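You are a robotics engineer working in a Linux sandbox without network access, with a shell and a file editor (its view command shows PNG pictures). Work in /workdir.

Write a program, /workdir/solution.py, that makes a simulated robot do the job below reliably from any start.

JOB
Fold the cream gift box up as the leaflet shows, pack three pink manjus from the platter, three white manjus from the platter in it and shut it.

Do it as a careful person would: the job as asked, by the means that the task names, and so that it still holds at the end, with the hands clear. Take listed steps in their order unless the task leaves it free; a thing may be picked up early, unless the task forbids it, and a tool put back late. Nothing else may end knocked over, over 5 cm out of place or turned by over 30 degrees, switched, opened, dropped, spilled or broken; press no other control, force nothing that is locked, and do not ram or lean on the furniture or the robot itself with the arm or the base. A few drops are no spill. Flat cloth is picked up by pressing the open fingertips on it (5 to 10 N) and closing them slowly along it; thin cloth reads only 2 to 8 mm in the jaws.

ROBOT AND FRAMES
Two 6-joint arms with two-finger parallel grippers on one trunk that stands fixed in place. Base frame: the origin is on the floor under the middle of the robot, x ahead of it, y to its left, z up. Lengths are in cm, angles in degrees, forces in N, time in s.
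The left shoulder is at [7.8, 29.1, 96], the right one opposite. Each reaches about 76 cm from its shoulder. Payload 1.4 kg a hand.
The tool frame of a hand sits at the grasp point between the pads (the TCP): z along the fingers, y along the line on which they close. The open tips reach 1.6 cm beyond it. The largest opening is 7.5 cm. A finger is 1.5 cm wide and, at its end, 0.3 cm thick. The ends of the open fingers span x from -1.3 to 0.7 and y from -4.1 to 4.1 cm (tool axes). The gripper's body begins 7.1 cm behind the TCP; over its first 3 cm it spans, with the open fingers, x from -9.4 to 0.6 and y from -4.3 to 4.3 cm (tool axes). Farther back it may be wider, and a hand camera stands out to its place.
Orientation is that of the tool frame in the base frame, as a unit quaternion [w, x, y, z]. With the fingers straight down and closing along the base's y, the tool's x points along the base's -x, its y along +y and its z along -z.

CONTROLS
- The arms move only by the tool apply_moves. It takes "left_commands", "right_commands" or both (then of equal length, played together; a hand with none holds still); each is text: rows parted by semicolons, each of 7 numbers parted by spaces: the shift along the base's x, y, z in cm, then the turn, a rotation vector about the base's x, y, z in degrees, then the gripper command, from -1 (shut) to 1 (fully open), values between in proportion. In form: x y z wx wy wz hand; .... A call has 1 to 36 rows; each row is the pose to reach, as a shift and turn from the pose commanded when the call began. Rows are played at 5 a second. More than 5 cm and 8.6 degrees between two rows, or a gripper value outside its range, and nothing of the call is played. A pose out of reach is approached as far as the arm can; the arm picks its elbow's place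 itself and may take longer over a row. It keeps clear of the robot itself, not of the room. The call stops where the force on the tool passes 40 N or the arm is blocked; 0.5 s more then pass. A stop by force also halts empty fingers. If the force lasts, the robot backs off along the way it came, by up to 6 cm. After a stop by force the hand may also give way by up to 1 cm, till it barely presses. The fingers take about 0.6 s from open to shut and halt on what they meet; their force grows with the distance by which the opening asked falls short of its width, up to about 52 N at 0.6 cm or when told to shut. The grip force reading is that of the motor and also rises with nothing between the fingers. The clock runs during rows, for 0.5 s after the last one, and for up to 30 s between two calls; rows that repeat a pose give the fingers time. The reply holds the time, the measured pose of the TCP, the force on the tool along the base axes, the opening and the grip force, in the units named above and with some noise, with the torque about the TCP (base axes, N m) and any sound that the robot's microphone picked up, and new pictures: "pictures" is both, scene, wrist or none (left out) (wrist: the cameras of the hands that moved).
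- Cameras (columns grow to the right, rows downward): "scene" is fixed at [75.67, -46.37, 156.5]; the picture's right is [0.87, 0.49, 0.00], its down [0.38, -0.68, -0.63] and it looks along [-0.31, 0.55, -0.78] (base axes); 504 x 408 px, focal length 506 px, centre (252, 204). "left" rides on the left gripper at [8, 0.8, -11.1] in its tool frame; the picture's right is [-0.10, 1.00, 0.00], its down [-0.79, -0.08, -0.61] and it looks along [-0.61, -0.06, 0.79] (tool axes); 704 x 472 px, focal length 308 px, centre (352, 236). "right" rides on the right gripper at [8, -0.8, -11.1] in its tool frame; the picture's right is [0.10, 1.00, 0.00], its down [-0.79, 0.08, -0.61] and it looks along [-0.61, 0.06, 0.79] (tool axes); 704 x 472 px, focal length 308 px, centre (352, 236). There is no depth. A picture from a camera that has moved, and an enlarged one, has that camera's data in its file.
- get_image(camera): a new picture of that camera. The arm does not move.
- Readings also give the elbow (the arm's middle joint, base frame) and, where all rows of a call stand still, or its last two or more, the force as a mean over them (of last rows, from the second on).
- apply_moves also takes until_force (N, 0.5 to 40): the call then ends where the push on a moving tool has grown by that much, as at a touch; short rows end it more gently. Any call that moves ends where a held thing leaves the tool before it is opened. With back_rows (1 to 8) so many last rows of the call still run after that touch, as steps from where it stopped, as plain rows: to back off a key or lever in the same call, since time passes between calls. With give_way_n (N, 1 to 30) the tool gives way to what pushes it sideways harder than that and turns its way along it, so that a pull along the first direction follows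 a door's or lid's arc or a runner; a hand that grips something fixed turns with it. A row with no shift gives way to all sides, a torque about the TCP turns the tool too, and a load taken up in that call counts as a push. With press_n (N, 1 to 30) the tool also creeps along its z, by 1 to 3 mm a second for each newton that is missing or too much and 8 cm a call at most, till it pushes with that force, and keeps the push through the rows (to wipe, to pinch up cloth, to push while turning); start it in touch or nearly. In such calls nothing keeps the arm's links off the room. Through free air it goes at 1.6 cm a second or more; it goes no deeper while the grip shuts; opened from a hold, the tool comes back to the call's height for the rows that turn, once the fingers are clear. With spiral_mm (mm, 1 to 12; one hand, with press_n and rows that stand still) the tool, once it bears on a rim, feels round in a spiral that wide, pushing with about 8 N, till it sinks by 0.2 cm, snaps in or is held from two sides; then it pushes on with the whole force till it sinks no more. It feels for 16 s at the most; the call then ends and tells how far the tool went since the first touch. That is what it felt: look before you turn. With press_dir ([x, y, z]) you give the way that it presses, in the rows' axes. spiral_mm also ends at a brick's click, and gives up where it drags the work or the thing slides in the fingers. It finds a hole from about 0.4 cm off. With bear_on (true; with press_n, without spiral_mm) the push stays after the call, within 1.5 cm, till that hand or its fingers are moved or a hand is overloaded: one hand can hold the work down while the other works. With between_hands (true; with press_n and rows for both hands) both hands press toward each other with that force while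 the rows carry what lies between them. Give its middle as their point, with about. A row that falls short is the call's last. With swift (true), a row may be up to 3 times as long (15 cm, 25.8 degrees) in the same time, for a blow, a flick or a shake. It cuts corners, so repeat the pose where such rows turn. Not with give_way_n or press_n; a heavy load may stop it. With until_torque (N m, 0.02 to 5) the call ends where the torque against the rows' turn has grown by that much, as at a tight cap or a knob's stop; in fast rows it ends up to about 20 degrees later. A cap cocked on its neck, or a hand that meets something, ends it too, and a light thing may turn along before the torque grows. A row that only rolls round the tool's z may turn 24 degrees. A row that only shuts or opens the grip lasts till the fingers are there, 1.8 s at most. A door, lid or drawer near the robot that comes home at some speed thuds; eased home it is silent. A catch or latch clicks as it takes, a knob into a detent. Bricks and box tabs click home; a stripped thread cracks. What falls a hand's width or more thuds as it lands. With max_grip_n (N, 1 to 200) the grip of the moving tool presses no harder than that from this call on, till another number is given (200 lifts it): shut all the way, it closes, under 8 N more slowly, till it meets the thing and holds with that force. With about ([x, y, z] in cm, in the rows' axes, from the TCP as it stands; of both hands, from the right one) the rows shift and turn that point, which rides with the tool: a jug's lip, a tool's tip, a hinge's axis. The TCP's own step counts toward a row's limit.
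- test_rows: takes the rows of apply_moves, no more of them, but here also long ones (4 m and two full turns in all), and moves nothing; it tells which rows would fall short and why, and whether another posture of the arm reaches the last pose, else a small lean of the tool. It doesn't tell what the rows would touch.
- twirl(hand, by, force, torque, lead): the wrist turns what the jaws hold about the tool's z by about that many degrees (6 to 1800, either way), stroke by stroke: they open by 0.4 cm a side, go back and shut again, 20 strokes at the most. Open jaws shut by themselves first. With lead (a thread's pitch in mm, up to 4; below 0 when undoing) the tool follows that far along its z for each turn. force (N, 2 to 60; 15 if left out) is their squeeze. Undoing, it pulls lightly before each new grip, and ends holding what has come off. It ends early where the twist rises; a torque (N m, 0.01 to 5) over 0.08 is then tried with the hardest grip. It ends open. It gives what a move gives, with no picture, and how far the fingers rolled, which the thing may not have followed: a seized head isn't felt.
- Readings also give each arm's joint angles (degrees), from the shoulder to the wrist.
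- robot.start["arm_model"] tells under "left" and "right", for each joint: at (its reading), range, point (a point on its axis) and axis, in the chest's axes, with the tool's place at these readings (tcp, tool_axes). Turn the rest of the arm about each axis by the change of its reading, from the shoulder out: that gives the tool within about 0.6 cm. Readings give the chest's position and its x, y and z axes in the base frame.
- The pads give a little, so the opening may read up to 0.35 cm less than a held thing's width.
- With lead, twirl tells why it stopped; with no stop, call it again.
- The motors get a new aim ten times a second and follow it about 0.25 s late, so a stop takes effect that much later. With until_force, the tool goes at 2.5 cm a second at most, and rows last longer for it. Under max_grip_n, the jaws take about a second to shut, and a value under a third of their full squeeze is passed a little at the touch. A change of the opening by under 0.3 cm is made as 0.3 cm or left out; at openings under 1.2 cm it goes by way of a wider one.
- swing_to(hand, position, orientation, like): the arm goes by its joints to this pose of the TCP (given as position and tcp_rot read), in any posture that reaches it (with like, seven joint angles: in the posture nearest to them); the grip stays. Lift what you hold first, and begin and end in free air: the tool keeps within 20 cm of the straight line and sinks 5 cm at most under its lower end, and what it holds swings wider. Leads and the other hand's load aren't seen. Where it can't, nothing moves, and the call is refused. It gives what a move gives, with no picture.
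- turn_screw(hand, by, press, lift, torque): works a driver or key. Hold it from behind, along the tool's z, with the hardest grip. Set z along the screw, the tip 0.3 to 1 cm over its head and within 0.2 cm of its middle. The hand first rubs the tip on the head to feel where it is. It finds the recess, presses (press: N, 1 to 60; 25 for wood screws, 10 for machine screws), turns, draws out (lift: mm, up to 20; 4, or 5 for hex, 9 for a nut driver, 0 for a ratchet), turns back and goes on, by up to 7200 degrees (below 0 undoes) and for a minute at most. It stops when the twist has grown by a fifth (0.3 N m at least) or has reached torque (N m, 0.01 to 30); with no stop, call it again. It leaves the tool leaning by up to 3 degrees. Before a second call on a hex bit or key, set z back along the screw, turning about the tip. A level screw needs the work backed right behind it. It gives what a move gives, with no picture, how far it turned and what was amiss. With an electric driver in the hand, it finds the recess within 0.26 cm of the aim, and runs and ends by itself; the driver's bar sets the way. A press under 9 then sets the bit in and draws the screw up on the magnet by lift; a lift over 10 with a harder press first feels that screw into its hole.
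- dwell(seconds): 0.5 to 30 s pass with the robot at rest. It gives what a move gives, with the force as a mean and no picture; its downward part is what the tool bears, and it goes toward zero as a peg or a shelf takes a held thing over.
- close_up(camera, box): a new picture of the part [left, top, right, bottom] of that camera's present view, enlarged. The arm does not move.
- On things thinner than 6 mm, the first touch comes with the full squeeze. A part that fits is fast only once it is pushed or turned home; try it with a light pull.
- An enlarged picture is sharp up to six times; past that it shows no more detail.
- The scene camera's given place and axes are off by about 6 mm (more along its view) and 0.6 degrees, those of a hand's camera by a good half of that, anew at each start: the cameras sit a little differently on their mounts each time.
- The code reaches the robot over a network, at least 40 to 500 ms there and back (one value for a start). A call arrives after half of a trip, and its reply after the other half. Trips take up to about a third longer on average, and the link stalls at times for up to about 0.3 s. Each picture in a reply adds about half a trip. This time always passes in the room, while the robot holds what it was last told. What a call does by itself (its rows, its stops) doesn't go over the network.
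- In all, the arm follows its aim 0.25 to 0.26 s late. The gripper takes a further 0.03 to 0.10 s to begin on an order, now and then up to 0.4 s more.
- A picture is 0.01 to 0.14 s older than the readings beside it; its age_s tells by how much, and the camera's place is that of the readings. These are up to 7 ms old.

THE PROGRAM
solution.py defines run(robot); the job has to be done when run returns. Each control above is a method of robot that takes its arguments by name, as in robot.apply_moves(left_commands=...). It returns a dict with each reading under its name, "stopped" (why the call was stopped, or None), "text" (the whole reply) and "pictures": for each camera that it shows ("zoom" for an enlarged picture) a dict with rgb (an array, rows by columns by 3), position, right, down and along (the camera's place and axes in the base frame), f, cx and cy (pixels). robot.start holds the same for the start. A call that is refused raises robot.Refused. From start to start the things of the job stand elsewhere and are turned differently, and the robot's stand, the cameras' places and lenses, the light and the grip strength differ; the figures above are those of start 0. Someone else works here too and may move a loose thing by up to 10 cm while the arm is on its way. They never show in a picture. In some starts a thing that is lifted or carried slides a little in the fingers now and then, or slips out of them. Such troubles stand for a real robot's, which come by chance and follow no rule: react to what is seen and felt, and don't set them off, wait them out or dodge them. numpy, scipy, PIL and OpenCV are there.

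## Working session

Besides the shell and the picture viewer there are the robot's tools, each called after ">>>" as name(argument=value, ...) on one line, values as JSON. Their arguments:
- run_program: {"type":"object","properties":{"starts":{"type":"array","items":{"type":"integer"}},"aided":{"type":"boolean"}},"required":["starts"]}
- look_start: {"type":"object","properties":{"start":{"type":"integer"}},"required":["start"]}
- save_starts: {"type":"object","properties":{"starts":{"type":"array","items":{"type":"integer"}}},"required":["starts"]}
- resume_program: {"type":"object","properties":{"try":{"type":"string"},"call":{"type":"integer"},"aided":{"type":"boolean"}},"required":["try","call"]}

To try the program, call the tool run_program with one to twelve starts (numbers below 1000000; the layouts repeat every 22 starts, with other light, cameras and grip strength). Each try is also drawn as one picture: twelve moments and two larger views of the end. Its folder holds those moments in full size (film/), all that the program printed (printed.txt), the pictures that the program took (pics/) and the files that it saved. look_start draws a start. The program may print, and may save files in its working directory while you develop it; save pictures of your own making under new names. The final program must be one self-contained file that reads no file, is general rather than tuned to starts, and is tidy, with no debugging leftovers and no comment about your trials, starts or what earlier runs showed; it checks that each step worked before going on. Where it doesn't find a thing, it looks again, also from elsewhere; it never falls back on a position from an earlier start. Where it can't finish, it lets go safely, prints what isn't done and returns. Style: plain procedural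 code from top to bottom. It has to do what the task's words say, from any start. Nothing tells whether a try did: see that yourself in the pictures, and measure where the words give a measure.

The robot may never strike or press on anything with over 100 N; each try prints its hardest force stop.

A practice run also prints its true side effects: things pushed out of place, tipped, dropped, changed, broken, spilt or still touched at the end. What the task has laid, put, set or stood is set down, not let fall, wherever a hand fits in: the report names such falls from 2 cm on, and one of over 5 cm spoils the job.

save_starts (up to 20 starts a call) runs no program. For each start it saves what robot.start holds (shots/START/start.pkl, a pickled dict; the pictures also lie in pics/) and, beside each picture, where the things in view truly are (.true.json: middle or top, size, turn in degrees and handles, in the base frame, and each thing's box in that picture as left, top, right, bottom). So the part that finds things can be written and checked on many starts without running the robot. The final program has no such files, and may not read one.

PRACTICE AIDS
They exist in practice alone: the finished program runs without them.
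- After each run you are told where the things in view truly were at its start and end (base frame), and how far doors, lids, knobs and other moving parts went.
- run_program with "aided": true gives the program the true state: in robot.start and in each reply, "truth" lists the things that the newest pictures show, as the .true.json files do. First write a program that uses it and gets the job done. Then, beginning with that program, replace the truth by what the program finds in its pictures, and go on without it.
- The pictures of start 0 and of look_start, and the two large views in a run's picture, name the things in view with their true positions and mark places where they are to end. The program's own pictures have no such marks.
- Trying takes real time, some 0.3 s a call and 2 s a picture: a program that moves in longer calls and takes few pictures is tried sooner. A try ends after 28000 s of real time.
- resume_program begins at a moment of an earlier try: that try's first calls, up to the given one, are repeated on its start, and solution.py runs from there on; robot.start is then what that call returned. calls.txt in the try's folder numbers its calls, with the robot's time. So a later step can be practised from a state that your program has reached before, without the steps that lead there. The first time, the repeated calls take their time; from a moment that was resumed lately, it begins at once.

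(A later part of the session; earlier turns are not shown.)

```bash
cd /workdir; cat src/3_room.py
```

```text
# ---------------------------------------------------------------- the hand as balls (x, [y,] z, radius in tool axes)
FINGER = np.array([(0.45, 1.45, 0.11), (-0.4, 1.45, 0.11), (0.3, 0, 0.25), (-1.7, 0, 0.25), (0.25, -1.3, 0.37),
                   (-1.3, -1.3, 0.37), (-2.8, -1.3, 0.37), (0, -3, 0.7), (-2, -3, 0.7), (-3.9, -3, 0.7),
                   (-0.5, -5.9, 1.2), (-2.5, -5.5, 1.2), (-4.5, -5.1, 1.2), (-6.5, -5.7, 1.1), (-8.5, -6.2, 1.0)])
HAND = np.array([(x, s * r, z, r) for s in (1, -1) for x, z, r in FINGER]
                + [(x, y, -8.2, 1.3) for x in (-0.5, -3, -5.7, -8.3) for y in (-3.2, -1.1, 1.1, 3.2)]
                + [(-4.4, 0, z, 3.0) for z in (-11, -14, -17, -20)] + [(-7.8, 0, -10.3, 1.4)]
                + [(x, y, -8.2, 1.0) for x in (-1.5, -7.3) for y in (-4.7, 4.7)]
                + [(x, 0, -12.3, 0.8) for x in (0, 2, 4, 6)] + [(8.7, 0, -12.2, 1.9)])
ON_FINGER = np.arange(len(HAND) + 10) < 2 * len(FINGER)
ON_PALM = np.r_[HAND[:, 2] == -8.2, [False] * 10]
SLIDE = np.outer(np.sign(HAND[:, 1]) * (1 * ON_FINGER[:-10] - (np.abs(HAND[:, 1]) > 4.5)), [0, 0.5, 0])
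MARGIN = np.r_[np.where(HAND[:, 2] < -10.5, 1.0, 1.8), [1.0] * 10]
RADII = np.r_[HAND[:, 3], 3.8, np.linspace(4, 5, 9)]
BULK = [10, 14, 25, 29, 30, 33, 42, 45, 47, 49, 56, 59, 60, 62, 64, 66]


def balls(h, q, gap, model=true_chain):
    """Centres of the balls that make up the hand and the forearm."""
    T, O, P, _ = model(h, q)
    local = HAND[:, :3] + np.asarray(gap)[..., None, None] * SLIDE
    wrist, z = P[..., 4, :], O[..., 2]
    motor = wrist + 2 * unit(cross(z, cross(wrist - P[..., 5, :], z)))
    forearm = P[..., 3:4, :] + np.linspace(0, 1, 9)[:, None] * (P[..., 2:3, :] - P[..., 3:4, :])
    return np.concatenate([T[..., None, :] + local @ O.swapaxes(-1, -2), motor[..., None, :], forearm], -2)


def box_distance(points, half):
    d = np.maximum(np.abs(points) - half, 0)
    return np.sqrt(dot(d, d))


# ---------------------------------------------------------------- finding room
BAR = np.array([(4, 0, 83.9), (12, 42, 2.4)])
WHY = [0]  #D


def radial(h, p):
    return unit((p - [6, SIDE[h] * 30, 0]) * [1, 1, 0])


def from_shoulder(h, p):
    return np.linalg.norm(p[:2] - [6, SIDE[h] * 30])


def tool(h, p, pitch, side=0, roll=0):
    """Tool axes pitched away from the shoulder, leant sideways and rolled."""
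    r = radial(h, p)
    return turn(side * r) @ turn(-pitch * cross(UP, r)) @ frame(-UP, -r) @ turn(np.multiply.outer(roll, UP))


def rough_posture(h, p, R):
    """Joint angles for fingertip poses by the arm's plain geometry, or None where it is too short."""
    wrist, z = p + R @ [-4.4, 0, -18.3], R[..., 2]
    r = radial(h, wrist)
    across = cross(UP, r)
    link = unit(z - across * dot(z, across)[..., None])
    d = wrist - 7.4 * link - [6, SIDE[h] * 30, 96] - 2 * r
    cosine = (dot(d, d) - 26.4 ** 2 - 25.2 ** 2) / (2 * 26.4 * 25.2)
    if np.abs(cosine).max() > 0.985:
        return None
    bend = np.arccos(cosine)
    shoulder = np.arctan2(dot(d, r), d[..., 2]) - np.arctan2(25.2 * np.sin(bend), 26.4 + 25.2 * cosine)
    pitch = np.arctan2(dot(link, r), link[..., 2]) % (2 * np.pi)
    axis = cross(link, across)
    q = np.stack([-SIDE[h] * np.arctan2(r[..., 1], r[..., 0]), shoulder, bend + 0.24, pitch - shoulder - bend - 0.24,
                  np.arccos(-SIDE[h] * dot(z, across)),
                  -SIDE[h] * np.arctan2(dot(R[..., 1], axis), -dot(R[..., 0], axis))], -1)
    return np.degrees(q) - S['cal'][h][:6]


def posture(h, p, R, spare=5.0):
    """Joint angles for fingertip poses, or None where one of them is out of reach."""
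    lo, hi = S['arm'][h]['range']
    q = rough_posture(h, p, R)
    if q is None or np.any(q < lo - 5) or np.any(q > hi + 5):
        return None
    T, O = true_chain(h, q)[:2]
    q = rough_posture(h, 2 * p - T - O @ TIP, R @ O.swapaxes(-1, -2) @ R)
    return q if q is not None and np.all(q > lo + spare) and np.all(q < hi - spare) else None


@lru_cache(maxsize=512)
def slabs(angles):
    """Axes and middles of the panels in the box frame."""
    poses = panel_poses(dict(angles))
    return np.array([R for R, _ in poses.values()]), np.array([t + R @ MIDDLES[k] for k, (R, t) in poses.items()])


def clearance(h, q, gap, angles=({},), touch=(), push=None):
    """The room that the arm has to the robot, the table and the things on it at each posture; and its balls."""
    true, asked = balls(h, q, gap), balls(h, q if push is None else led(h, q, push), gap, chain)
    free = {False: -RADII, True: 99 * ON_FINGER - RADII}
    room = {'robot': np.minimum(box_distance(asked - BAR[0], BAR[1]) - MARGIN, box_distance(true - BAR[0], BAR[1]) - 0.5) - RADII,
            'post': (box_distance(asked - [6, SIDE[h] * 30, 91], [1.5, 1.5, 5]) - 5.2 - RADII)[:, :-4],
            'table': true[..., 2] - TABLE + free['table' in touch]}
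    for name, (centre, axes, half) in S['things'].items():
        room[name] = box_distance((true - centre) @ axes, half) + free[name in touch]
    if S['manjus']:
        d = true[:, :, None] - np.array([m['at'] for m in S['manjus']])
        beside = np.maximum(np.hypot(d[..., 0], d[..., 1]) - 0.9, 0)
        room['manjus'] = np.hypot(beside, d[..., 2]).min(-1) - 1.4 - RADII
    room = {name: r.min(-1) for name, r in room.items()}
    if 'box' in S:
        o, B = S['box']
        R, t = map(np.array, zip(*[slabs(tuple({**S['angle'], **angle}.items())) for angle in angles]))
        away = box_distance((((true - o) @ B)[:, None] - t[:, :, None]) @ R, HALVES[:, None]) - RADII
        flat = (R[..., 2, 2] > 0.99) & (t[..., 2] < 0.5) & ('table' in touch)
        away += 99 * (flat | [name in touch for name in PANELS])[..., None] * ON_FINGER
        away += 1.2 * ('palm' in touch) * np.isin(list(PANELS), ('fw', 'wt', 'iw', 'rfe', 'lfe'))[:, None] * ON_PALM
        room.update(zip(PANELS, away.min(-1).T))
    WHY[0] = min((r.min(), k) for k, r in room.items())  #D
    return np.min(list(room.values()), 0), np.array([true, asked])


def apart(a, b, some=slice(None)):
    """The room between two arms, for each posture of the second."""
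    a, b, r = a[:, :, some], b[:, :, some], RADII[some]
    gaps = [(cdist(b[i].reshape(-1, 3), a[i].reshape(-1, 3)) - np.tile(r, a.shape[1])).min(1) for i in (0, 1)]
    return (np.minimum(gaps[0] - 0.7, gaps[1] - 2.0).reshape(-1, len(r)) - r).min(1)


def rate(h, path, touch):
    """The least room along a path, and the balls that the arm fills on it."""
    q = posture(h, np.array([w['p'] for w in path]), np.array([w['R'] for w in path]))
    if q is None:
        return -99.0, None
    push = np.array([np.zeros(3) if w['push'] is None else w['push'] for w in path])
    room, filled = clearance(h, q, [w['gap'] for w in path], [w['angle'] for w in path], touch, push)
    return room.min(), filled


def ranked(options, enough=1.5, keep=200):
    """Options (cost, hand, path, what may be touched) that have room, best first by room less cost."""
    found = []
    for cost, h, path, touch in sorted(options, key=lambda o: o[0]):
        room, filled = rate(h, path, touch)
        if room > -0.3:
            cost += 0.5 * min(S['attempt'], 2) * S['dice'].random()
            found.append(dict(cost=cost, hand=h, path=path, room=min(room, enough), balls=filled))
            found[-1]['why'] = WHY[0]  #D
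        if len(found) >= keep:
            break
    return sorted(found, key=lambda o: o['cost'] - o['room'])


def choose(options, what):
    found = ranked(options)
    if not found:
        raise NoRoom('no room to ' + what)
    debug(what, found[0])  #D
    return found[0]


def choose_pair(options, helpers, what, extra=lambda a, b: 0.0):
    """The best working path together with a place for the other hand."""
    best, support = (-99.0,), {}
    for a in ranked(options):
        h = OTHER[a['hand']]
        if h not in support:
            support[h] = ranked(helpers(h), keep=600)
        if a['room'] - a['cost'] <= best[0] or not support[h]:
            continue
        bounds = apart(a['balls'][:, ::-3], np.stack([b['balls'][:, -2] for b in support[h]], 1), BULK)
        for b, bound in zip(support[h], bounds):
            room, cost = min(a['room'], b['room']), a['cost'] + b['cost']
            if bound > -0.3 and min(room, bound) - cost > best[0] and min(room, bound) - cost - extra(a, b) > best[0]:
                room = min(room, apart(a['balls'], b['balls'][:, -3:]).min())
                if room > -0.3:
                    best = max(best, (room - cost - extra(a, b), a, b), key=lambda o: o[0])
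    if len(best) == 1:
        raise NoRoom('no room to ' + what)
    debug(what, *best[1:])  #D
    return best[1:]


def joint_rows(h, stops, gap):
    """Rows that lead through the given joint angles."""
    rows = []
    for a, b in zip(stops, stops[1:]):
        marks = [chain(h, a + f * (b - a)) for f in np.linspace(0, 1, 5)]
        steps = max(max(np.linalg.norm(u[0] - v[0]) / 3.0, np.linalg.norm(rotvec(u[1] @ v[1].T)) / 6.0)
                    for u, v in zip(marks, marks[1:]))
        n = max(1, int(np.ceil(4 * steps)))
        rows += [(a + f * (b - a), gap, np.zeros(3)) for f in np.arange(1, n + 1) / n]
    return rows


def exact(h, p, R):
    q = posture(h, p, R, spare=2.0)
    if q is not None:
        q, short = solve(h, p - R @ TIP, R, q)
        if short < 0.1:
            return q
    return None


def route(h, goal, gap):
    """Rows that lead to the given joint angles with the most room, and by how much they graze something."""
    start, k, dice = S['aim'][h], OTHER[h], S['dice']
    other = clearance(k, S['aim'][k][None], S['grip'][k], push=S['push'][k])[1]
    lo, hi = S['arm'][h]['range']

    def raised(q, height):
        T, R = true_chain(h, q)[:2]
        p = T + R @ TIP
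        rise = max(0.0, TABLE + height - p[2])
        found = (exact(h, p + rise * UP - back * rise * radial(h, p), R) for back in (0.0, 0.5, 1.0) if rise)
        return [q for q in found if q is not None][:1]

    def judged(stops):
        rows = joint_rows(h, [start] + stops + [goal], gap)
        room, filled = clearance(h, np.array([start] + [row[0] for row in rows]), gap)
        room, steps = np.minimum(room, apart(other, filled)), 0.4 * np.arange(len(room))
        lack = np.maximum(np.minimum(2.0, np.minimum(room[0] + steps, room[-1] + steps[::-1])) - room, 0)
        return dict(cost=lack.max() + 0.1 * lack.sum() + 0.01 * len(rows), lack=lack.max(), stops=stops, rows=rows,
                    graze=min(room[0], room[-1], 0) - room.min())

    best = judged([])
    for via, height in product(([], [exact(h, *parked(h))]), (8, 12, 17, 23)):
        if best['lack'] > 0.2:
            best = min(best, judged(raised(start, height) + via + raised(goal, height)), key=lambda o: o['cost'])
    for _ in range(250):
        if best['lack'] > 0.3:
            stops, i = list(best['stops']), dice.integers(len(best['stops']) + 1)
            a, b = ([start] + stops + [goal])[i:i + 2]
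            moved = i < len(stops) and dice.random() < 0.6
            q = b if moved else a + dice.random() * (b - a)
            stops[i:i + moved] = [np.clip(q + dice.normal(size=6) * dice.random() * [8, 8, 10, 14, 16, 25], lo + 3, hi - 3)]
            best = min(best, judged(stops), key=lambda o: o['cost'])
    if best['lack'] > 0.5: print('   travel lack', h, round(best['lack'], 1), round(best['graze'], 1))  #D
    return best['rows'], best['graze']


def travel(h, p, R, gap=None, check=None, graze=0.3):
    """Bring a hand through free air to a fingertip pose, with a check shortly before it is there."""
    goal = exact(h, p, R)
    if goal is None:
        raise Trouble('the %s hand cannot reach %s' % (h, np.round(p, 1)))
    if S['push'][h].any():
        move(**{h: way(push=np.zeros(3))})
    rows, grazes = route(h, goal, S['grip'][h] if gap is None else gap)
    if grazes > graze:
        raise Trouble('no free way for the %s hand' % h)
    if check:
        T, O = true_chain(h, np.array([row[0] for row in rows]))[:2]
        far = max(1, np.sum(np.linalg.norm(T + O @ TIP - p, axis=1) > 3))
        play({h: rows[:far]})
        check()
        rows = rows[far:]
    play({h: rows})


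def parked(h, aside=0.0):
    p = np.array([28.0, 48, 88] if h == 'left' else [24.0, -44, 88]) + aside * np.array([-14, 10 * SIDE[h], 3])
    return p, tool(h, p, 15)


def park(*hands, aside=0.0):
    for h in hands:
        if np.linalg.norm(aim(h)[0] - parked(h, aside)[0]) > 1:
            travel(h, *parked(h, aside), graze=2.0)
        reset_command(h)


def withdraw():
    """Stop pushing, let go of the card and take the hands away, last the one that holds the box down."""
    def press(h):
        if not S['push'][h].any():
            move(**{h: way(push=-10 * UP)})

    def relax(h):
        if h in low or S['push'][h].any():
            move(speed=1.0, **{h: way(*pose(h), push=np.zeros(3))})

    def let_go(h):
        if h in low and 0.15 < S['reply'][h + '_finger_gap'] < wide[h] - 0.4:
            move(hold=4, **{h: way(gap=wide[h])})

    def lift(h):
        p, R = aim(h)
        rise = np.clip(TABLE + 11 - p[2], 2, 8)
        ends = [p + rise * (unit(UP - R[:, 2]) - back * radial(h, p)) for back in (0, 0.3, 0.6)]
        for end in [end for end in ends if h in low and exact(h, end, R) is not None][:1]:
            move(speed=1.0, options=dict(max_grip_n=200), **{h: way(end)})
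            low.remove(h)

    holder, S['holder'], S['slack'] = S['holder'], None, 6.0
    low = [h for h in HANDS if pose(h)[0][2] < TABLE + 14]
    wide = {h: min(7.5, S['reply'][h + '_finger_gap'] + (4 if holder else 2)) for h in HANDS}
    first, second = sorted(HANDS, key=lambda h: (h == holder, -pose(h)[0][2]))
    order, steps = (relax, let_go, let_go, let_go, lift, lift, park), [] if holder else [(relax, second)]
    for step in order:
        steps += [(press, second)] * bool(holder) + [(step, first)]
    for step, h in steps + [(step, second) for step in order] + [(park, first)]:
        try:
            step(h)
        except Trouble as trouble:
            print('While withdrawing: %s' % trouble)
    S['slack'] = 1.2
```

```bash
cd /workdir; sed -n 1,330p src/4_see.py
```

```text
# ---------------------------------------------------------------- pictures

def project(view, points):
    d = (points - view['eye']) @ view['axes']
    return view['f'] * d[..., :2] / np.maximum(d[..., 2:], 1) + view['centre']


def given(picture):
    """The camera's axes and place as the robot tells them."""
    axes = np.c_[picture['right'], picture['down'], picture['along']]
    return Rotation.from_matrix(axes).as_matrix(), np.array(picture['position'], float)


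def view_of(picture, axes, eye):
    """A picture with its camera, the tones of its red and blue, and a mask of what the robot leaves free."""
    rgb = picture['rgb']
    tone = cv2.GaussianBlur(np.log(rgb[..., ::2] + np.float32(20)), (0, 0), 0.8)
    return dict(rgb=rgb, tone=tone, free=np.ones(rgb.shape[:2], np.uint8), axes=axes, eye=eye,
                size=np.array(rgb.shape[1::-1]), f=picture['f'], centre=np.array([picture['cx'], picture['cy']]) - 0.5)


def scale_at(view, point):
    """Pixels to a cm."""
    return view['f'] / np.maximum((point - view['eye']) @ view['axes'][:, 2], 1)


def scene_view(points=None, margin=3.0):
    """A new view of the scene camera, enlarged round the points if there are any."""
    if points is None:
        picture = call('get_image', camera='scene')['pictures']['scene']
    else:
        size, pixels = S['scene']['size'], project(S['scene'], points)
        low, high = np.clip([pixels.min(0), pixels.max(0)], 0, size)
        half = size * np.clip(np.max(((high - low) / 2 + margin * scale_at(S['scene'], points[0])) / size), 0.14, 0.5)
        middle = np.clip((low + high) / 2, half, size - half)
        picture = call('close_up', camera='scene', box=[int(v) for v in (*(middle - half), *(middle + half))])['pictures']['zoom']
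    return masked(view_of(picture, S['scene']['axes'], S['scene']['eye']))


def masked(view):
    """Leave out of a view what the crossbar and the arms may hide."""
    free = np.ones_like(view['free'])
    corners = project(view, BAR[0] + (BAR[1] + 0.7) * list(product((-1, 1), repeat=3)))
    cv2.fillConvexPoly(free, cv2.convexHull(corners.astype(np.int32)), 0)
    for h in HANDS:
        shoulder, elbow = true_chain(h, joints(h))[2][1:3]
        centres = np.r_[balls(h, joints(h), S['reply'][h + '_finger_gap']), np.linspace(shoulder, elbow, 6)]
        for centre, radius in zip(centres, np.r_[RADII, [4.5] * 6]):
            if (centre - view['eye']) @ view['axes'][:, 2] > 10:
                x, y = project(view, centre)
                cv2.circle(free, (int(x), int(y)), int((1.1 * radius + 0.7) * scale_at(view, centre)), 0, -1)
    return dict(view, free=free)


def sample(view, layer, points):
    """A layer of the view at the pixels that show the points; zero outside the picture."""
    pixels = project(view, points).astype(np.float32)
    return cv2.remap(view[layer], pixels.reshape(-1, pixels.shape[-2], 2), None, cv2.INTER_NEAREST).astype(float)


def hand_view(h):
    """A new view of a hand's camera, without its dark fingers."""
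    picture = call('get_image', camera=h)['pictures'][h]
    view = view_of(picture, *camera_pose(h, joints(h)))
    dark = cv2.morphologyEx((view['rgb'].max(2) < 95).astype(np.uint8), cv2.MORPH_OPEN, np.ones((9, 9)))
    return dict(view, free=1 - cv2.dilate(dark, np.ones((7, 7))), picture=picture, joints=joints(h))


# ---------------------------------------------------------------- matching outlines

def edge_maps(view, reach):
    """For eight directions: how much more of an edge runs within reach of each pixel than round about."""
    gx, gy = (cv2.Sobel(view['tone'], -1, *order) / 8 for order in ((1, 0), (0, 1)))
    disc = cv2.getStructuringElement(cv2.MORPH_ELLIPSE, (2 * int(0.7 * reach) + 1,) * 2)
    maps = []
    for c, s in turn(np.outer(np.arange(8) * 22.5, UP))[:, :2, 0].tolist():
        clear = np.maximum(((c * gx + s * gy) ** 2 - 4 * (c * gy - s * gx) ** 2).sum(-1), 0)
        clear = cv2.GaussianBlur(clear / (clear + 0.03 ** 2) * view['free'], (0, 0), 0.8)
        near = cv2.GaussianBlur(cv2.dilate(clear, disc), (0, 0), 0.5 * reach)
        maps.append((near - 0.15 - 0.7 * cv2.blur(near, (int(20 + 6 * reach),) * 2)) * view['free'])
    return np.pad(maps, ((0, 0), (1, 1), (1, 1)))


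def support(view, maps, points, steps, shifts=np.zeros((1, 3))):
    """The length of an outline, in cm, that the picture bears out less what it denies, for each shift of it."""
    run = project(view, points + steps) - project(view, points)
    direction = np.round(np.arctan2(run[:, 0], -run[:, 1]) * 8 / np.pi).astype(int) % 8
    pixels = np.clip(project(view, points + shifts[:, None]) + 1.5, 0, np.array(maps.shape[:0:-1]) - 1).astype(int)
    return maps[direction, pixels[..., 1], pixels[..., 0]] @ (np.hypot(*run.T) / scale_at(view, points))


def grid(span, step):
    marks = step * np.arange(-round(span / step), round(span / step) + 1)
    return np.array([(x, y, 0) for x in marks for y in marks])


def locate(view, outline, place, span, swing, step):
    """The place and axes, within span and swing of those given, at which an outline fits the picture best."""
    maps, shifts, found = edge_maps(view, max(1.5, step * scale_at(view, place[0]))), grid(span, step), []
    for yaw in 4 * step * np.arange(-round(swing / 4 / step), round(swing / 4 / step) + 1):
        axes = turn(yaw * UP) @ place[1]
        scores = support(view, maps, *outline((place[0], axes)), shifts)
        found.append((scores.max(), (place[0] + shifts[scores.argmax()], axes)))
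    return max(found, key=lambda o: o[0])[1]


def refine(view, drawn, spread, ranges):
    """Fit unknowns to the nearest edges; returns them, and the share of the outline in sight that fits.

    drawn(x) gives pixels on the outline, pixels a step further along it, whether the picture has to darken
    to the right of it, and whether it is in sight."""
    x = np.zeros(len(spread))
    for reach in ranges:
        pixels, ahead, darkens, shown = drawn(x)
        shown = shown & np.all((pixels > 2) & (pixels < view['size'] - 3), 1)
        shown[shown] = view['free'][tuple(pixels[shown].astype(int).T[::-1])]
        if shown.sum() < 8:
            return x, 0.0
        pixels, run = pixels[shown], (ahead - pixels)[shown]
        normal, offsets = unit(run[:, ::-1] * [-1, 1] + 1e-9), np.arange(-reach - 1, reach + 1.1, 0.5)
        line = (pixels[:, None] + offsets[:, None] * normal[:, None]).astype(np.float32)
        tone = cv2.remap(view['tone'], line, None, cv2.INTER_LINEAR, borderMode=cv2.BORDER_REPLICATE)
        fall = tone[:, :-2] - tone[:, 2:]
        slope = np.where(darkens[shown, None], fall @ [0.4, 1.0], np.hypot(fall[..., 0], fall[..., 1]))
        slope = slope * cv2.remap(view['free'], line, None, cv2.INTER_NEAREST)[:, 1:-1]
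        before, here, after = slope[:, :-2], slope[:, 1:-1], slope[:, 2:]
        peaks = here * (here > before) * (here >= after) * (here > 0.025)
        rank = peaks / (peaks + 0.1) * np.exp(-0.5 * (offsets[2:-2] / reach) ** 2)
        pick = np.arange(len(pixels)), rank.argmax(1)
        error = offsets[2:-2][pick[1]] + 0.25 * (after - before)[pick] / np.maximum(2 * here - before - after, 1e-6)[pick]
        error = np.where(rank[pick] > 0, error, 99)
        J = np.stack([dot(drawn(x + 0.02 * d)[0][shown] - pixels, normal) / 0.02 for d in np.diag(spread)], 1)
        noise, change = max(0.5, reach / 4), np.zeros(len(x))
        for _ in range(6):
            weight = rank[pick] / (1 + ((error - J @ change) / noise) ** 2) / (3 * noise) ** 2
            change = np.linalg.solve(J.T @ (weight[:, None] * J) + np.eye(len(x)), J.T @ (weight * error) - x / spread)
        x = x + change * spread
    return x, np.mean(np.abs(error - J @ change) < 1.2)


def shifted(place, x):
    return place[0] + [x[0], x[1], 0], turn(x[2] * UP) @ place[1]


def along_outline(corners, step=0.6):
    """Points spread along a polygon's sides, and the steps between them, anticlockwise."""
    corners = np.array(corners, float)
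    if cv2.contourArea(corners.astype(np.float32), oriented=True) < 0:
        corners = corners[::-1]
    for a, b in zip(corners, np.roll(corners, -1, 0)):
        count = int(round(np.linalg.norm(b - a) / step))
        for i in range(count):
            yield np.r_[a + (b - a) * (i + 0.5) / count, 0], np.r_[(b - a) / count, 0]


# ---------------------------------------------------------------- seeing the box

@lru_cache(maxsize=None)
def card():
    """The blank as a raster of panel numbers, and points on the outline of both faces of each panel."""
    y, x = np.mgrid[-20:33:0.05, -17:17:0.05]
    sheet, rows = np.full(x.shape, 255, np.uint8), []
    for i, (*_, corners) in enumerate(PANELS.values()):
        cv2.fillPoly(sheet, [np.round((np.array(corners) + [17, 20]) * 20).astype(np.int32)], i)
    outlines = [(i, 1, v[3]) for i, v in enumerate(PANELS.values())] + [(0, -1, SLOT), (0, -1, mirror(SLOT))]
    for (i, sense, corners), face in product(outlines, (1, -1)):
        for point, step in along_outline(corners):
            outward = sense * unit(cross(step, UP))
            beyond = panel_at(sheet, point + 0.08 * outward)
            crease = max(i, beyond) if beyond != 255 and sense > 0 else 0
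            rows.append((i, face, point + 0.15 * (1 + face) * UP, face * sense * step, outward, crease))
    return (sheet, *map(np.array, zip(*rows)))


def panel_at(sheet, points):
    cells = np.clip((points[..., :2] + [17.025, 20.025]) * 20, 0, np.array(sheet.shape[::-1]) - 1).astype(int)
    return sheet[cells[..., 1], cells[..., 0]]


def box_edges(view, box, angles, without=()):
    """Points and steps on the card's edges; which of them border on a dark cut face, and which are in sight."""
    sheet, owner, face, flat, steps, outward, crease = card()
    R, t = map(np.array, zip(*panel_poses(angles).values()))
    eye = apply(R.swapaxes(1, 2), (view['eye'] - box[0]) @ box[1] - t)
    points, sight = apply(R[owner], flat) + t[owner], unit(eye[owner] - flat)
    there = np.array([name not in without for name in PANELS])
    bent = np.array([abs(angles.get(name, 0)) > 35 and name not in without for name in PANELS])
    facing, cut = sight[:, 2] * face > 0, (0.3 * dot(sight, outward) * scale_at(view, box[0]) > 1.0) & (crease == 0)
    shown = there[owner] & np.where(crease > 0, facing & (face < 0) & bent[crease], facing | cut)
    for i in np.flatnonzero(there & ((t[:, 2] != 0) | (R[:, 2, 2] < 1))):
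        local = (points[shown] - t[i]) @ R[i]
        f = (0.15 - local[:, 2:]) / (eye[i, 2] - local[:, 2:] + 1e-9)
        hit = panel_at(sheet, local + f * (eye[i] - local)) == i
        shown[shown] = ~(hit & (f[:, 0] > 0.003) & (f[:, 0] < 1) & (owner[shown] != i))
    lying = (points[:, 2] < 0.5) & (crease == 0) & (owner > 0)
    return box[0] + points @ box[1].T, apply((box[1] @ R)[owner], steps), cut | lying, shown


def box_outline(view, box, angles, without=()):
    """The edges in sight, each counted once."""
    points, steps, _, shown = box_edges(view, box, angles, without)
    return points[shown], steps[shown]


def draw(view, points, steps, darkens, shown):
    return project(view, points), project(view, points + steps), darkens, shown


def family(names):
    """The panels named and all that hang on them."""
    found = set(names)
    for name, (parent, *_) in PANELS.items():
        if parent in found:
            found.add(name)
    return found


def bent(angles, name, value):
    """The angles with one crease changed; the two creases of the wall top count as one."""
    return {**angles, **(strip_at(angles.get('fw', 0), value) if name == 'wt' else {name: value})}


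def find_creases(view, maps, box, angles, names, trust):
    """Try the whole swing of each crease named, from the base outward, keeping the likeliest few."""
    best, names = [(0.0, angles)], [name for name in PANELS if name in names and name != 'iw']
    for i, name in enumerate(names):
        step, last = (1.5 if name in ('fw', 'bw', 'l') else 3), (186 if name == 'wt' else 150 if name[-1] == 'e' else 120)
        values, found = np.arange(-15 if name[-1] == 'e' else -3, last, step), []
        expected = angles.get(name, 0) + (name == 'wt') * angles.get('iw', 0)
        doubts = trust * np.interp(np.abs(values - expected), [3, 12, 40, 180], [0, 0.5, 1, 1.3])
        for doubt, so_far in best:
            trials = [bent(so_far, name, value) for value in values]
            scores = np.array([support(view, maps, *box_outline(view, box, trial, family(names[i + 1:])))[0] for trial in trials])
            scores = np.r_[-999, scores - doubts - doubt, -999]
            peaks = np.flatnonzero((scores[1:-1] > scores[:-2]) & (scores[1:-1] >= scores[2:]))
            found += [(scores[k + 1], doubt + doubts[k], trials[k]) for k in peaks]
        best = [o[1:] for o in sorted(found, key=lambda o: -o[0])[:3]]
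    return best[0][1]


def fit_box(view, box, angles, loose):
    """The box's place and the angles of the loose creases, fitted closely, and how well they fit."""
    def state(x):
        return shifted(box, x), {**angles, **{name: angles.get(name, 0) + v for name, v in zip(loose, x[3:])}}

    spread = np.r_[0.5, 0.5, 2, [4.0] * len(loose)]
    x, fit = refine(view, lambda x: draw(view, *box_edges(view, *state(x))), spread, (5, 3, 2, 2))
    return (*state(x), fit)


def read_box(view, box, creases):
    """What a view shows of the box, when the given creases have been worked on."""
    angles, moved = S['angle'], family(creases)
    box = locate(view, lambda place: box_outline(view, place, angles, moved), box, 2.5, 7, 0.25)
    maps = edge_maps(view, 0.2 * scale_at(view, box[0]))
    angles = find_creases(view, maps, box, angles, creases, 1.0)
    loose = [name for name in PANELS if name in creases or abs(angles.get(name, 0)) > 3 and name not in S['fixed']]
    for name in loose:
        angles = find_creases(view, maps, box, angles, [name], 1.0 if name in creases else 4.0)
    return fit_box(view, box, angles, loose)


def corners_of(box, angles=None):
    """All corners of the card, were the box at the given place."""
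    poses = panel_poses(S['angle'] if angles is None else angles)
    corners = np.concatenate([np.c_[PANELS[k][3], np.zeros(len(PANELS[k][3]))] @ R.T + t for k, (R, t) in poses.items()])
    return box[0] + corners @ box[1].T


def glance(box, creases):
    """Read the box from a view that has room for it also with the given creases flat."""
    view = scene_view(np.r_[corners_of(box), corners_of(box, {**S['angle'], **dict.fromkeys(creases, 0)})])
    seen('look', view, creases, read_box(view, box, creases), box)  #D
    return read_box(view, box, creases)


def look(*creases):
    """Find the box and the angles of its creases anew: where it should be, else round about; and then the food."""
    found = []
    for attempt, enough in enumerate((0.7, 0.6, 0.55, 0.45)):
        if attempt > 1:
            park(*HANDS, aside=attempt - 2.0)
        box = S['box']
        if attempt:
            view = scene_view()
            box = locate(view, lambda place: [v[::2] for v in box_outline(view, place, S['angle'], family(creases))],
                         box, 8 + 6 * attempt, 60, 0.7)
        found.append(glance(box, creases))
        box, angles, fit = max(found, key=lambda o: o[2])
        if fit > enough:
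            place_box(box)
            S['angle'] = angles
            look_at_food()
            checkpoint()  #D
            return
    raise Trouble('the box is not to be seen')


def place_box(box):
    """Note the box's new place; what is packed goes with it."""
    for manju in S['manjus']:
        if in_box(manju['at']):
            manju['at'] = box[0] + box[1] @ S['box'][1].T @ (manju['at'] - S['box'][0])
    S['box'] = box


def confirm_box():
    """Make sure, shortly before touching it, that the box is still where it was seen."""
    view = scene_view(corners_of(S['box']))
    outline = box_outline(view, S['box'], S['angle'])
    box, _, fit = fit_box(view, S['box'], S['angle'], [])
    seen('confirm', view, (), (box, S['angle'], fit), S['box'])  #D
    if sample(view, 'free', outline[0]).sum() > 60 and (fit < 0.45 or np.abs(corners_of(box) - corners_of(S['box'])).max() > 0.7):
        raise Trouble('the box has been moved')


# ---------------------------------------------------------------- seeing the platter and the manjus
PLATTER = np.array([6.9, 10.9, 0.4])
MANJU = np.array([(1.9, -1.4), (2.1, -1.1), (2.24, -0.75), (2.3, -0.35), (2.28, 0), (2.17, 0.35), (1.95, 0.7),
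                  (1.6, 1.0), (1.15, 1.23), (0.6, 1.37), (0, 1.4)])


def in_box(point):
    x, y, z = (point - S['box'][0]) @ S['box'][1]
    return abs(x) < 10 and abs(y) < 7.5 and z < 5


def pinkness(rgb):
```

```bash
cd /workdir; sed -n 331,620p src/4_see.py
```

```text
    return (rgb[..., 0] + rgb[..., 2] - 2 * rgb[..., 1]) / (rgb.sum(-1) + 30)


def platter_edges(view, place, grown=(0, 0)):
    """The platter's outline: its foot on the camera's side and its top on the others."""
    points, steps = map(np.array, zip(*along_outline(PLATTER[:2] * [(1, 1), (-1, 1), (-1, -1), (1, -1)])))
    points, steps = points * (1 + np.r_[grown, 0] / PLATTER) @ place[1].T, steps @ place[1].T
    far = dot(cross(steps, UP), view['eye'] - place[0] - points) < 0
    return place[0] + points + np.outer(far, 2 * PLATTER[2] * UP), -steps


def find_platter(view, place, span, swing, settled=False):
    """Find the platter round a place. Where its edge may be mistaken, a settled place yields only to a clear shift."""
    known, place = place[0], locate(view, lambda place: platter_edges(view, place), place, span, swing, 0.5)
    every = np.ones(len(platter_edges(view, place)[0]), bool)
    x, fit = refine(view, lambda x: draw(view, *platter_edges(view, shifted(place, x), x[3:]), every, every),
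                    np.array([0.5, 0.5, 2, 0.3, 0.3]), (8, 5, 3, 2))
    centre, axes = shifted(place, x)
    if fit > 0.5 and (not settled or np.linalg.norm(centre - known) > 2):
        S['things']['platter'] = centre + PLATTER[2] * UP, axes, PLATTER + np.r_[x[3:], 0]
    return fit > 0.5


def manju_edges(view, centre):
    """The outline of a manju as the camera sees it."""
    axes = frame(centre - view['eye'], view['axes'][:, 0])
    around = turn(np.outer(np.arange(0, 360, 9), UP))[..., 0] @ axes.T
    level = np.hypot(around[:, 0], around[:, 1]) + 1e-6
    radius, height = MANJU[np.argmax(np.c_[level, around[:, 2]] @ MANJU.T, 1)].T
    return centre + around * [1, 1, 0] * (radius / level)[:, None] + np.outer(height, UP), 0.35 * cross(around, axes[:, 2])


def resting(view, point):
    """Where on the line of sight through a point a manju's middle is when it lies on what is there."""
    def at(height):
        return point + (view['eye'] - point) * (TABLE + height + 1.4 - point[2]) / (view['eye'] - point)[2]

    centre, axes, half = S['things']['platter']
    if np.all(np.abs((at(0.8) - centre) @ axes)[:2] < half[:2] + 0.5):
        return at(0.8)
    return at(0.3 if panel_at(card()[0], (at(0.3) - S['box'][0]) @ S['box'][1]) != 255 else 0)


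def find_manjus(view, centre, span, shaded=False):
    """The manjus that a view shows round a point, the clearest first. In a hand's shadow the outline alone counts."""
    maps, found = edge_maps(view, max(1.5, 0.2 * scale_at(view, centre))), []
    tile = min(span, 4)
    shifts = grid(tile, 0.2)
    middles = centre + grid(2 * tile * np.ceil((span - tile) / tile / 2), 2 * tile)
    scores = np.concatenate([support(view, maps, *manju_edges(view, middle), shifts) for middle in middles])
    places = (middles[:, None] + shifts).reshape(-1, 3)
    while scores.max() > 4.0:
        place, score = places[scores.argmax()], scores.max()
        scores = scores * (np.linalg.norm(places - place, axis=1) > 3)
        top = sample(view, 'rgb', place + 0.3 * UP + grid(0.9, 0.3))[0]
        colour, upper = np.median(top, 0), manju_edges(view, place)[0][:, 2] > place[2] - 0.9
        pink = pinkness(colour) > 0.035
        if shaded or colour[2] > (0.55 if pink else 0.7) * colour[0] > 55 and top[:, 1].std() < 0.15 * colour[1]:
            x, fit = refine(view, lambda x: draw(view, *manju_edges(view, place + [*x, 0]), upper & False, upper),
                            np.array([0.5, 0.5]), (5, 3, 2))
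            found.append(dict(colour='pink' if pink else 'white', at=resting(view, place + [*x, 0])))
            found[-1].update(score=score, rgb=colour, fit=fit)  #D
    return found


def match_manjus(found):
    """Give each manju that isn't packed the nearest one seen of its colour."""
    taken = [m['at'] for m in S['manjus'] if m['packed'] or m['seen']]
    pairs = [(np.linalg.norm(m['at'] - f['at']), m, f) for m in S['manjus'] for f in found if m['colour'] == f['colour']]
    for _, manju, sighting in sorted(pairs, key=lambda o: o[0]):
        if not (manju['packed'] or manju['seen']) and all(np.linalg.norm(sighting['at'] - p) > 3.5 for p in taken):
            manju.update(at=sighting['at'], seen=True)
            taken.append(manju['at'])
    return all(m['packed'] or m['seen'] for m in S['manjus'])


def look_at_food():
    """Find the platter and the manjus that aren't packed: first on it, then in the box, then round about."""
    for manju in S['manjus']:
        manju['seen'] = False
    for span in (1, 13):
        centre, axes, _ = S['things']['platter']
        view = scene_view(centre + grid(10 + span, 10 + span), 0)
        if find_platter(view, (centre - PLATTER[2] * UP, axes), span + 1, 3 * span, beside_platter(S['box']) < 4):
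            break
    centre = S['things']['platter'][0] + 1.8 * UP
    found = find_manjus(view, centre, 12)
    seen_food(view, found)  #D
    if not match_manjus(found):
        around = sorted(centre + grid(20, 20), key=lambda p: np.linalg.norm(p - S['box'][0]))
        for centre in [W(0, 0, 1.7)] + [p for p in around if (p @ BEARING)[1] < S['back'] - 10]:
            view = scene_view(centre + grid(11, 11), 0)
            found = find_manjus(view, centre, 12)
            seen_food(view, found)  #D
            if match_manjus(found):
                break


def sight_manju(h, manju):
    """Where the camera of a hand that stands over a manju sees it."""
    view = hand_view(h)
    view['free'][:] = 1
    found = find_manjus(view, manju['at'], 2.0, shaded=True)
    seen_food(view, found, h)  #D
    if not found or found[0]['colour'] != manju['colour']:
        raise Trouble('the manju is not where it was')
    return found[0]['at']


# ---------------------------------------------------------------- finding the things and calibrating
FINGERTIPS = np.array([[0.58, -3.96, 1.58], [0.58, 3.96, 1.58]])
STANCES = [(10, 0, 0, 0), (30, 20, 45, -4), (45, 0, 0, 3), (30, -20, -45, 0), (20, 10, -10, 5),
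           (38, -10, 20, -3), (15, -15, 30, 2), (25, 15, -30, -2)]


def fit_camera(view, box, doubt=1.0, tries=1):
    """The view with its camera so placed that it shows the flat blank at the given place; and how well it fits."""
    def moved(x):
        return dict(view, axes=turn((first + x)[:3]) @ view['axes'], eye=view['eye'] + (first + x)[3:])

    edges, spread, found = box_edges(view, box, {}), np.repeat([doubt, doubt ** 0.5], 3), []
    ranges = [reach for reach in (45, 30, 30, 20, 20, 12, 12, 8, 5, 3, 2, 2) if reach < 12 * doubt]
    for attempt in range(tries):
        first = S['dice'].normal(size=6) * spread * 0.7 * (attempt > 0)
        x, fit = refine(view, lambda x: draw(moved(x), *edges), spread, ranges)
        found.append((moved(x), fit))
        if fit > 0.9:
            break
    return max(found, key=lambda o: o[1])


def over_blank(h, pitch, side, roll, shift):
    """A free pose from which the hand's camera looks at the blank."""
    options = []
    for back, across in product(range(-12, 29, 4), (-6, 0, 6)):
        target = W(shift + across, -2, 0) - back * radial(h, W(0, 0, 0))
        R = tool(h, target, pitch, side, roll)
        sight, camera = R @ [-0.35, 0, 0.93], R @ [8, 0, -12.7]
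        p = target + sight * (10 + camera[2]) / sight[2] - camera
        options.append((np.hypot(back, across) / 10, h, [way(p, R, 7.5)], ()))
    return [o['path'][0] for o in ranked(options, enough=3.0) if o['room'] > 2][:1]


def note_mount(h, picture):
    """Add to what is known of where the camera is meant to sit on the hand."""
    axes, eye = given(picture)
    T, O = chain(h, np.array(S['reply'][h + '_joint angles'])[JOINTS])[:2]
    S['mounts'][h].append(np.r_[rotvec(O.T @ axes), (eye - T) @ O])
    mean = np.mean(S['mounts'][h], 0)
    S['mount'][h] = turn(mean[:3]), mean[3:]


def views_of_blank(h):
    """Pictures of the flat blank from several postures, each with its camera's true place in the box frame."""
    views, (o, B) = [], S['box']
    for stance in STANCES:
        for w in over_blank(h, *stance) if len(views) < 5 else ():
            travel(h, w['p'], w['R'], 7.5)
            move(hold=1, **{h: way()})
            view = hand_view(h)
            note_mount(h, view.pop('picture'))
            view, fit = fit_camera(view, S['box'], 4.0, tries=12)
            D.setdefault('cal', []).append(dict(view, tone=0, box=(o, B), fit=fit))  #D
            if fit > 0.8:
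                views.append(dict(view, axes=B.T @ view['axes'], eye=(view['eye'] - o) @ B))
    park(h)
    return views


def fingertip_pixel(red, guess):
    x0, y0 = int(guess[0]) - 25, int(guess[1]) - 25
    patch = cv2.GaussianBlur(red.astype(np.float32), (0, 0), 0.7)[y0:y0 + 60, x0:x0 + 50]
    low, high = np.percentile(patch[45:], 15), np.median(patch[:8])
    dark = np.clip((high - patch) / (high - low), 0, 1)
    labels = cv2.connectedComponents(cv2.morphologyEx((dark > 0.5).astype(np.uint8), cv2.MORPH_OPEN, np.ones((3, 3))))[1]
    ys, xs = np.nonzero(labels == np.bincount(labels[-1], labels[-1] > 0).argmax())
    top = ys.min()
    column = xs[ys <= top + 2].mean()
    profile = map_coordinates(dark, [np.arange(top - 3, top + 3), np.full(6, column)], order=1)
    return np.array([x0 + column, y0 + top + 2.5 - np.clip(profile / max(profile[-1], 0.1), 0, 1).sum()])


def calibrate(views):
    """Fit both arms' errors and the blank's place to the hands' views; returns the place and the typical misfit."""
    def tips(h, cal):
        R, t = S['mount'][h]
        return project(dict(views[h][0], axes=turn(cal[21:24]) @ R, eye=t + cal[24:27]), FINGERTIPS)

    def unknowns(x):
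        return shifted(S['box'], x[:3]), dict(zip(HANDS, CAL_MEAN + x[3:].reshape(2, -1) * CAL_SPREAD))

    def errors(x):
        (o, B), cal = unknowns(x)
        found = [x]
        for h in HANDS:
            found.append((tips(h, cal[h]) - fingers[h]).ravel() / 0.5)
            for view in views[h]:
                axes, eye = camera_pose(h, view['joints'], cal[h])
                found.append(rotvec(axes @ (B @ view['axes']).T) / 0.15)
                found.append((eye + 22 * axes[:, 2] - o - B @ (view['eye'] + 22 * view['axes'][:, 2])) / 0.05)
        return np.concatenate(found)

    reds = {h: np.max([view['rgb'][..., 0] for view in views[h]], 0) for h in HANDS}
    fingers = {h: np.array([fingertip_pixel(reds[h], guess) for guess in tips(h, CAL_MEAN)]) for h in HANDS}
    fit = least_squares(errors, np.zeros(3 + 2 * len(CAL_MEAN)), loss='soft_l1', f_scale=2.5, max_nfev=20)
    box, S['cal'] = unknowns(fit.x)
    return box, np.sqrt(np.mean(fit.fun[len(fit.x):] ** 2))


def find_blank(aside):
    """The flat blank's place by the scene camera, and an enlarged view of it."""
    park(*HANDS, aside=aside)
    view = scene_view()
    box = locate(view, lambda place: [v[::3] for v in box_outline(view, place, {})],
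                 (np.array([42.0, 10.0, TABLE]), BEARING), 28, 90, 0.7)
    view = scene_view(corners_of(box))
    box = read_box(view, box, ())[0]
    if fit_camera(view, box)[1] < 0.6:
        raise Trouble('the blank is not to be seen')
    return box, view


def find_food():
    """Find the platter, beginning at what is pink, and the manjus on it."""
    view, points = scene_view(), np.array([50, 0, TABLE + 2.5]) + grid(45, 0.7)
    rgb = sample(view, 'rgb', points)[0]
    pink = points[(pinkness(rgb) > 0.06) & (rgb[:, 2] > 0.95 * rgb[:, 1]) & (rgb[:, 0] > 120)]
    if not len(pink) or not find_platter(view, (np.median(pink, 0) - 2.5 * UP, BEARING), 12, 90):
        raise Trouble('the platter is not to be seen')
    centre = S['things']['platter'][0] + 1.8 * UP
    view = scene_view(centre + grid(11, 11), 0)
    found = find_manjus(view, centre, 12)
    seen_food(view, found)  #D
    S['manjus'] = []
    for colour in ('pink', 'white'):
        S['manjus'] += [dict(m, seen=True, packed=False) for m in found if m['colour'] == colour][:3]
    if len(S['manjus']) < 6:
        raise Trouble('the manjus are not all to be seen')


def find_bounds():
    """Note how far the box may go: back to the leaflet that leans behind the blank, and forward to the table's edge."""
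    u, v, _ = (corners_of(S['box']) @ BEARING).T
    S['back'] = v.max()
    axes = BEARING @ turn([-15, 0, 0])
    S['things']['leaflet'] = BEARING @ [u.mean(), v.max() + 1.5, TABLE] + 20 * axes[:, 1], axes, np.array([40, 20, 32.0])
    view, ahead = scene_view(), v.min() - np.arange(1, 20, 0.5)
    strips = np.array([[(x, y, TABLE) for x in u.mean() + np.arange(40)] for y in ahead]) @ BEARING.T
    change = np.abs(sample(view, 'tone', strips[2:]) - sample(view, 'tone', strips[:-2])).max(-1)
    edge = np.flatnonzero(np.median(change, 1) > 0.15)
    S['front'] = ahead[edge[0] + 1] if len(edge) else v.min()


def survey():
    """Find the things, and measure the errors of the arms and the cameras on the flat blank."""
    pictures = S['robot'].start['pictures']
    camera = view_of(pictures['scene'], *given(pictures['scene']))
    S['mounts'] = {h: [] for h in HANDS}
    for h in HANDS:
        note_mount(h, pictures[h])
    for attempt in range(4):
        S['scene'] = {key: camera[key] for key in ('axes', 'eye', 'size', 'f', 'centre')}
        try:
            S['box'] = find_blank(attempt % 2)[0]
            find_food()
            find_bounds()
            views = {h: views_of_blank(h) for h in HANDS}
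            (o, B), view = find_blank(attempt % 2)
            if np.abs(corners_of((o, B)) - corners_of(S['box'])).max() > 0.8 or min(map(len, views.values())) < 4:
                raise Trouble('the hands have too few good views of the blank')
            S['box'], misfit = calibrate(views)
            spin = S['box'][1] @ B.T
            view = dict(view, axes=spin @ view['axes'], eye=S['box'][0] + spin @ (view['eye'] - o))
            view, fit = fit_camera(view, S['box'])
            print('   calibrated', round(misfit, 2), round(fit, 2), np.round([v['fit'] for v in D['cal']], 2)); dump('cal', D.pop('cal'))  #D
            if misfit < 2 and fit > 0.6:
                S['scene'].update(axes=view['axes'], eye=view['eye'])
                find_food()
                find_bounds()
                look()  #D
                return
        except Trouble as trouble:
            print('Looking round: %s' % trouble)
            withdraw()
    raise Trouble('the things could not be found and measured')
```

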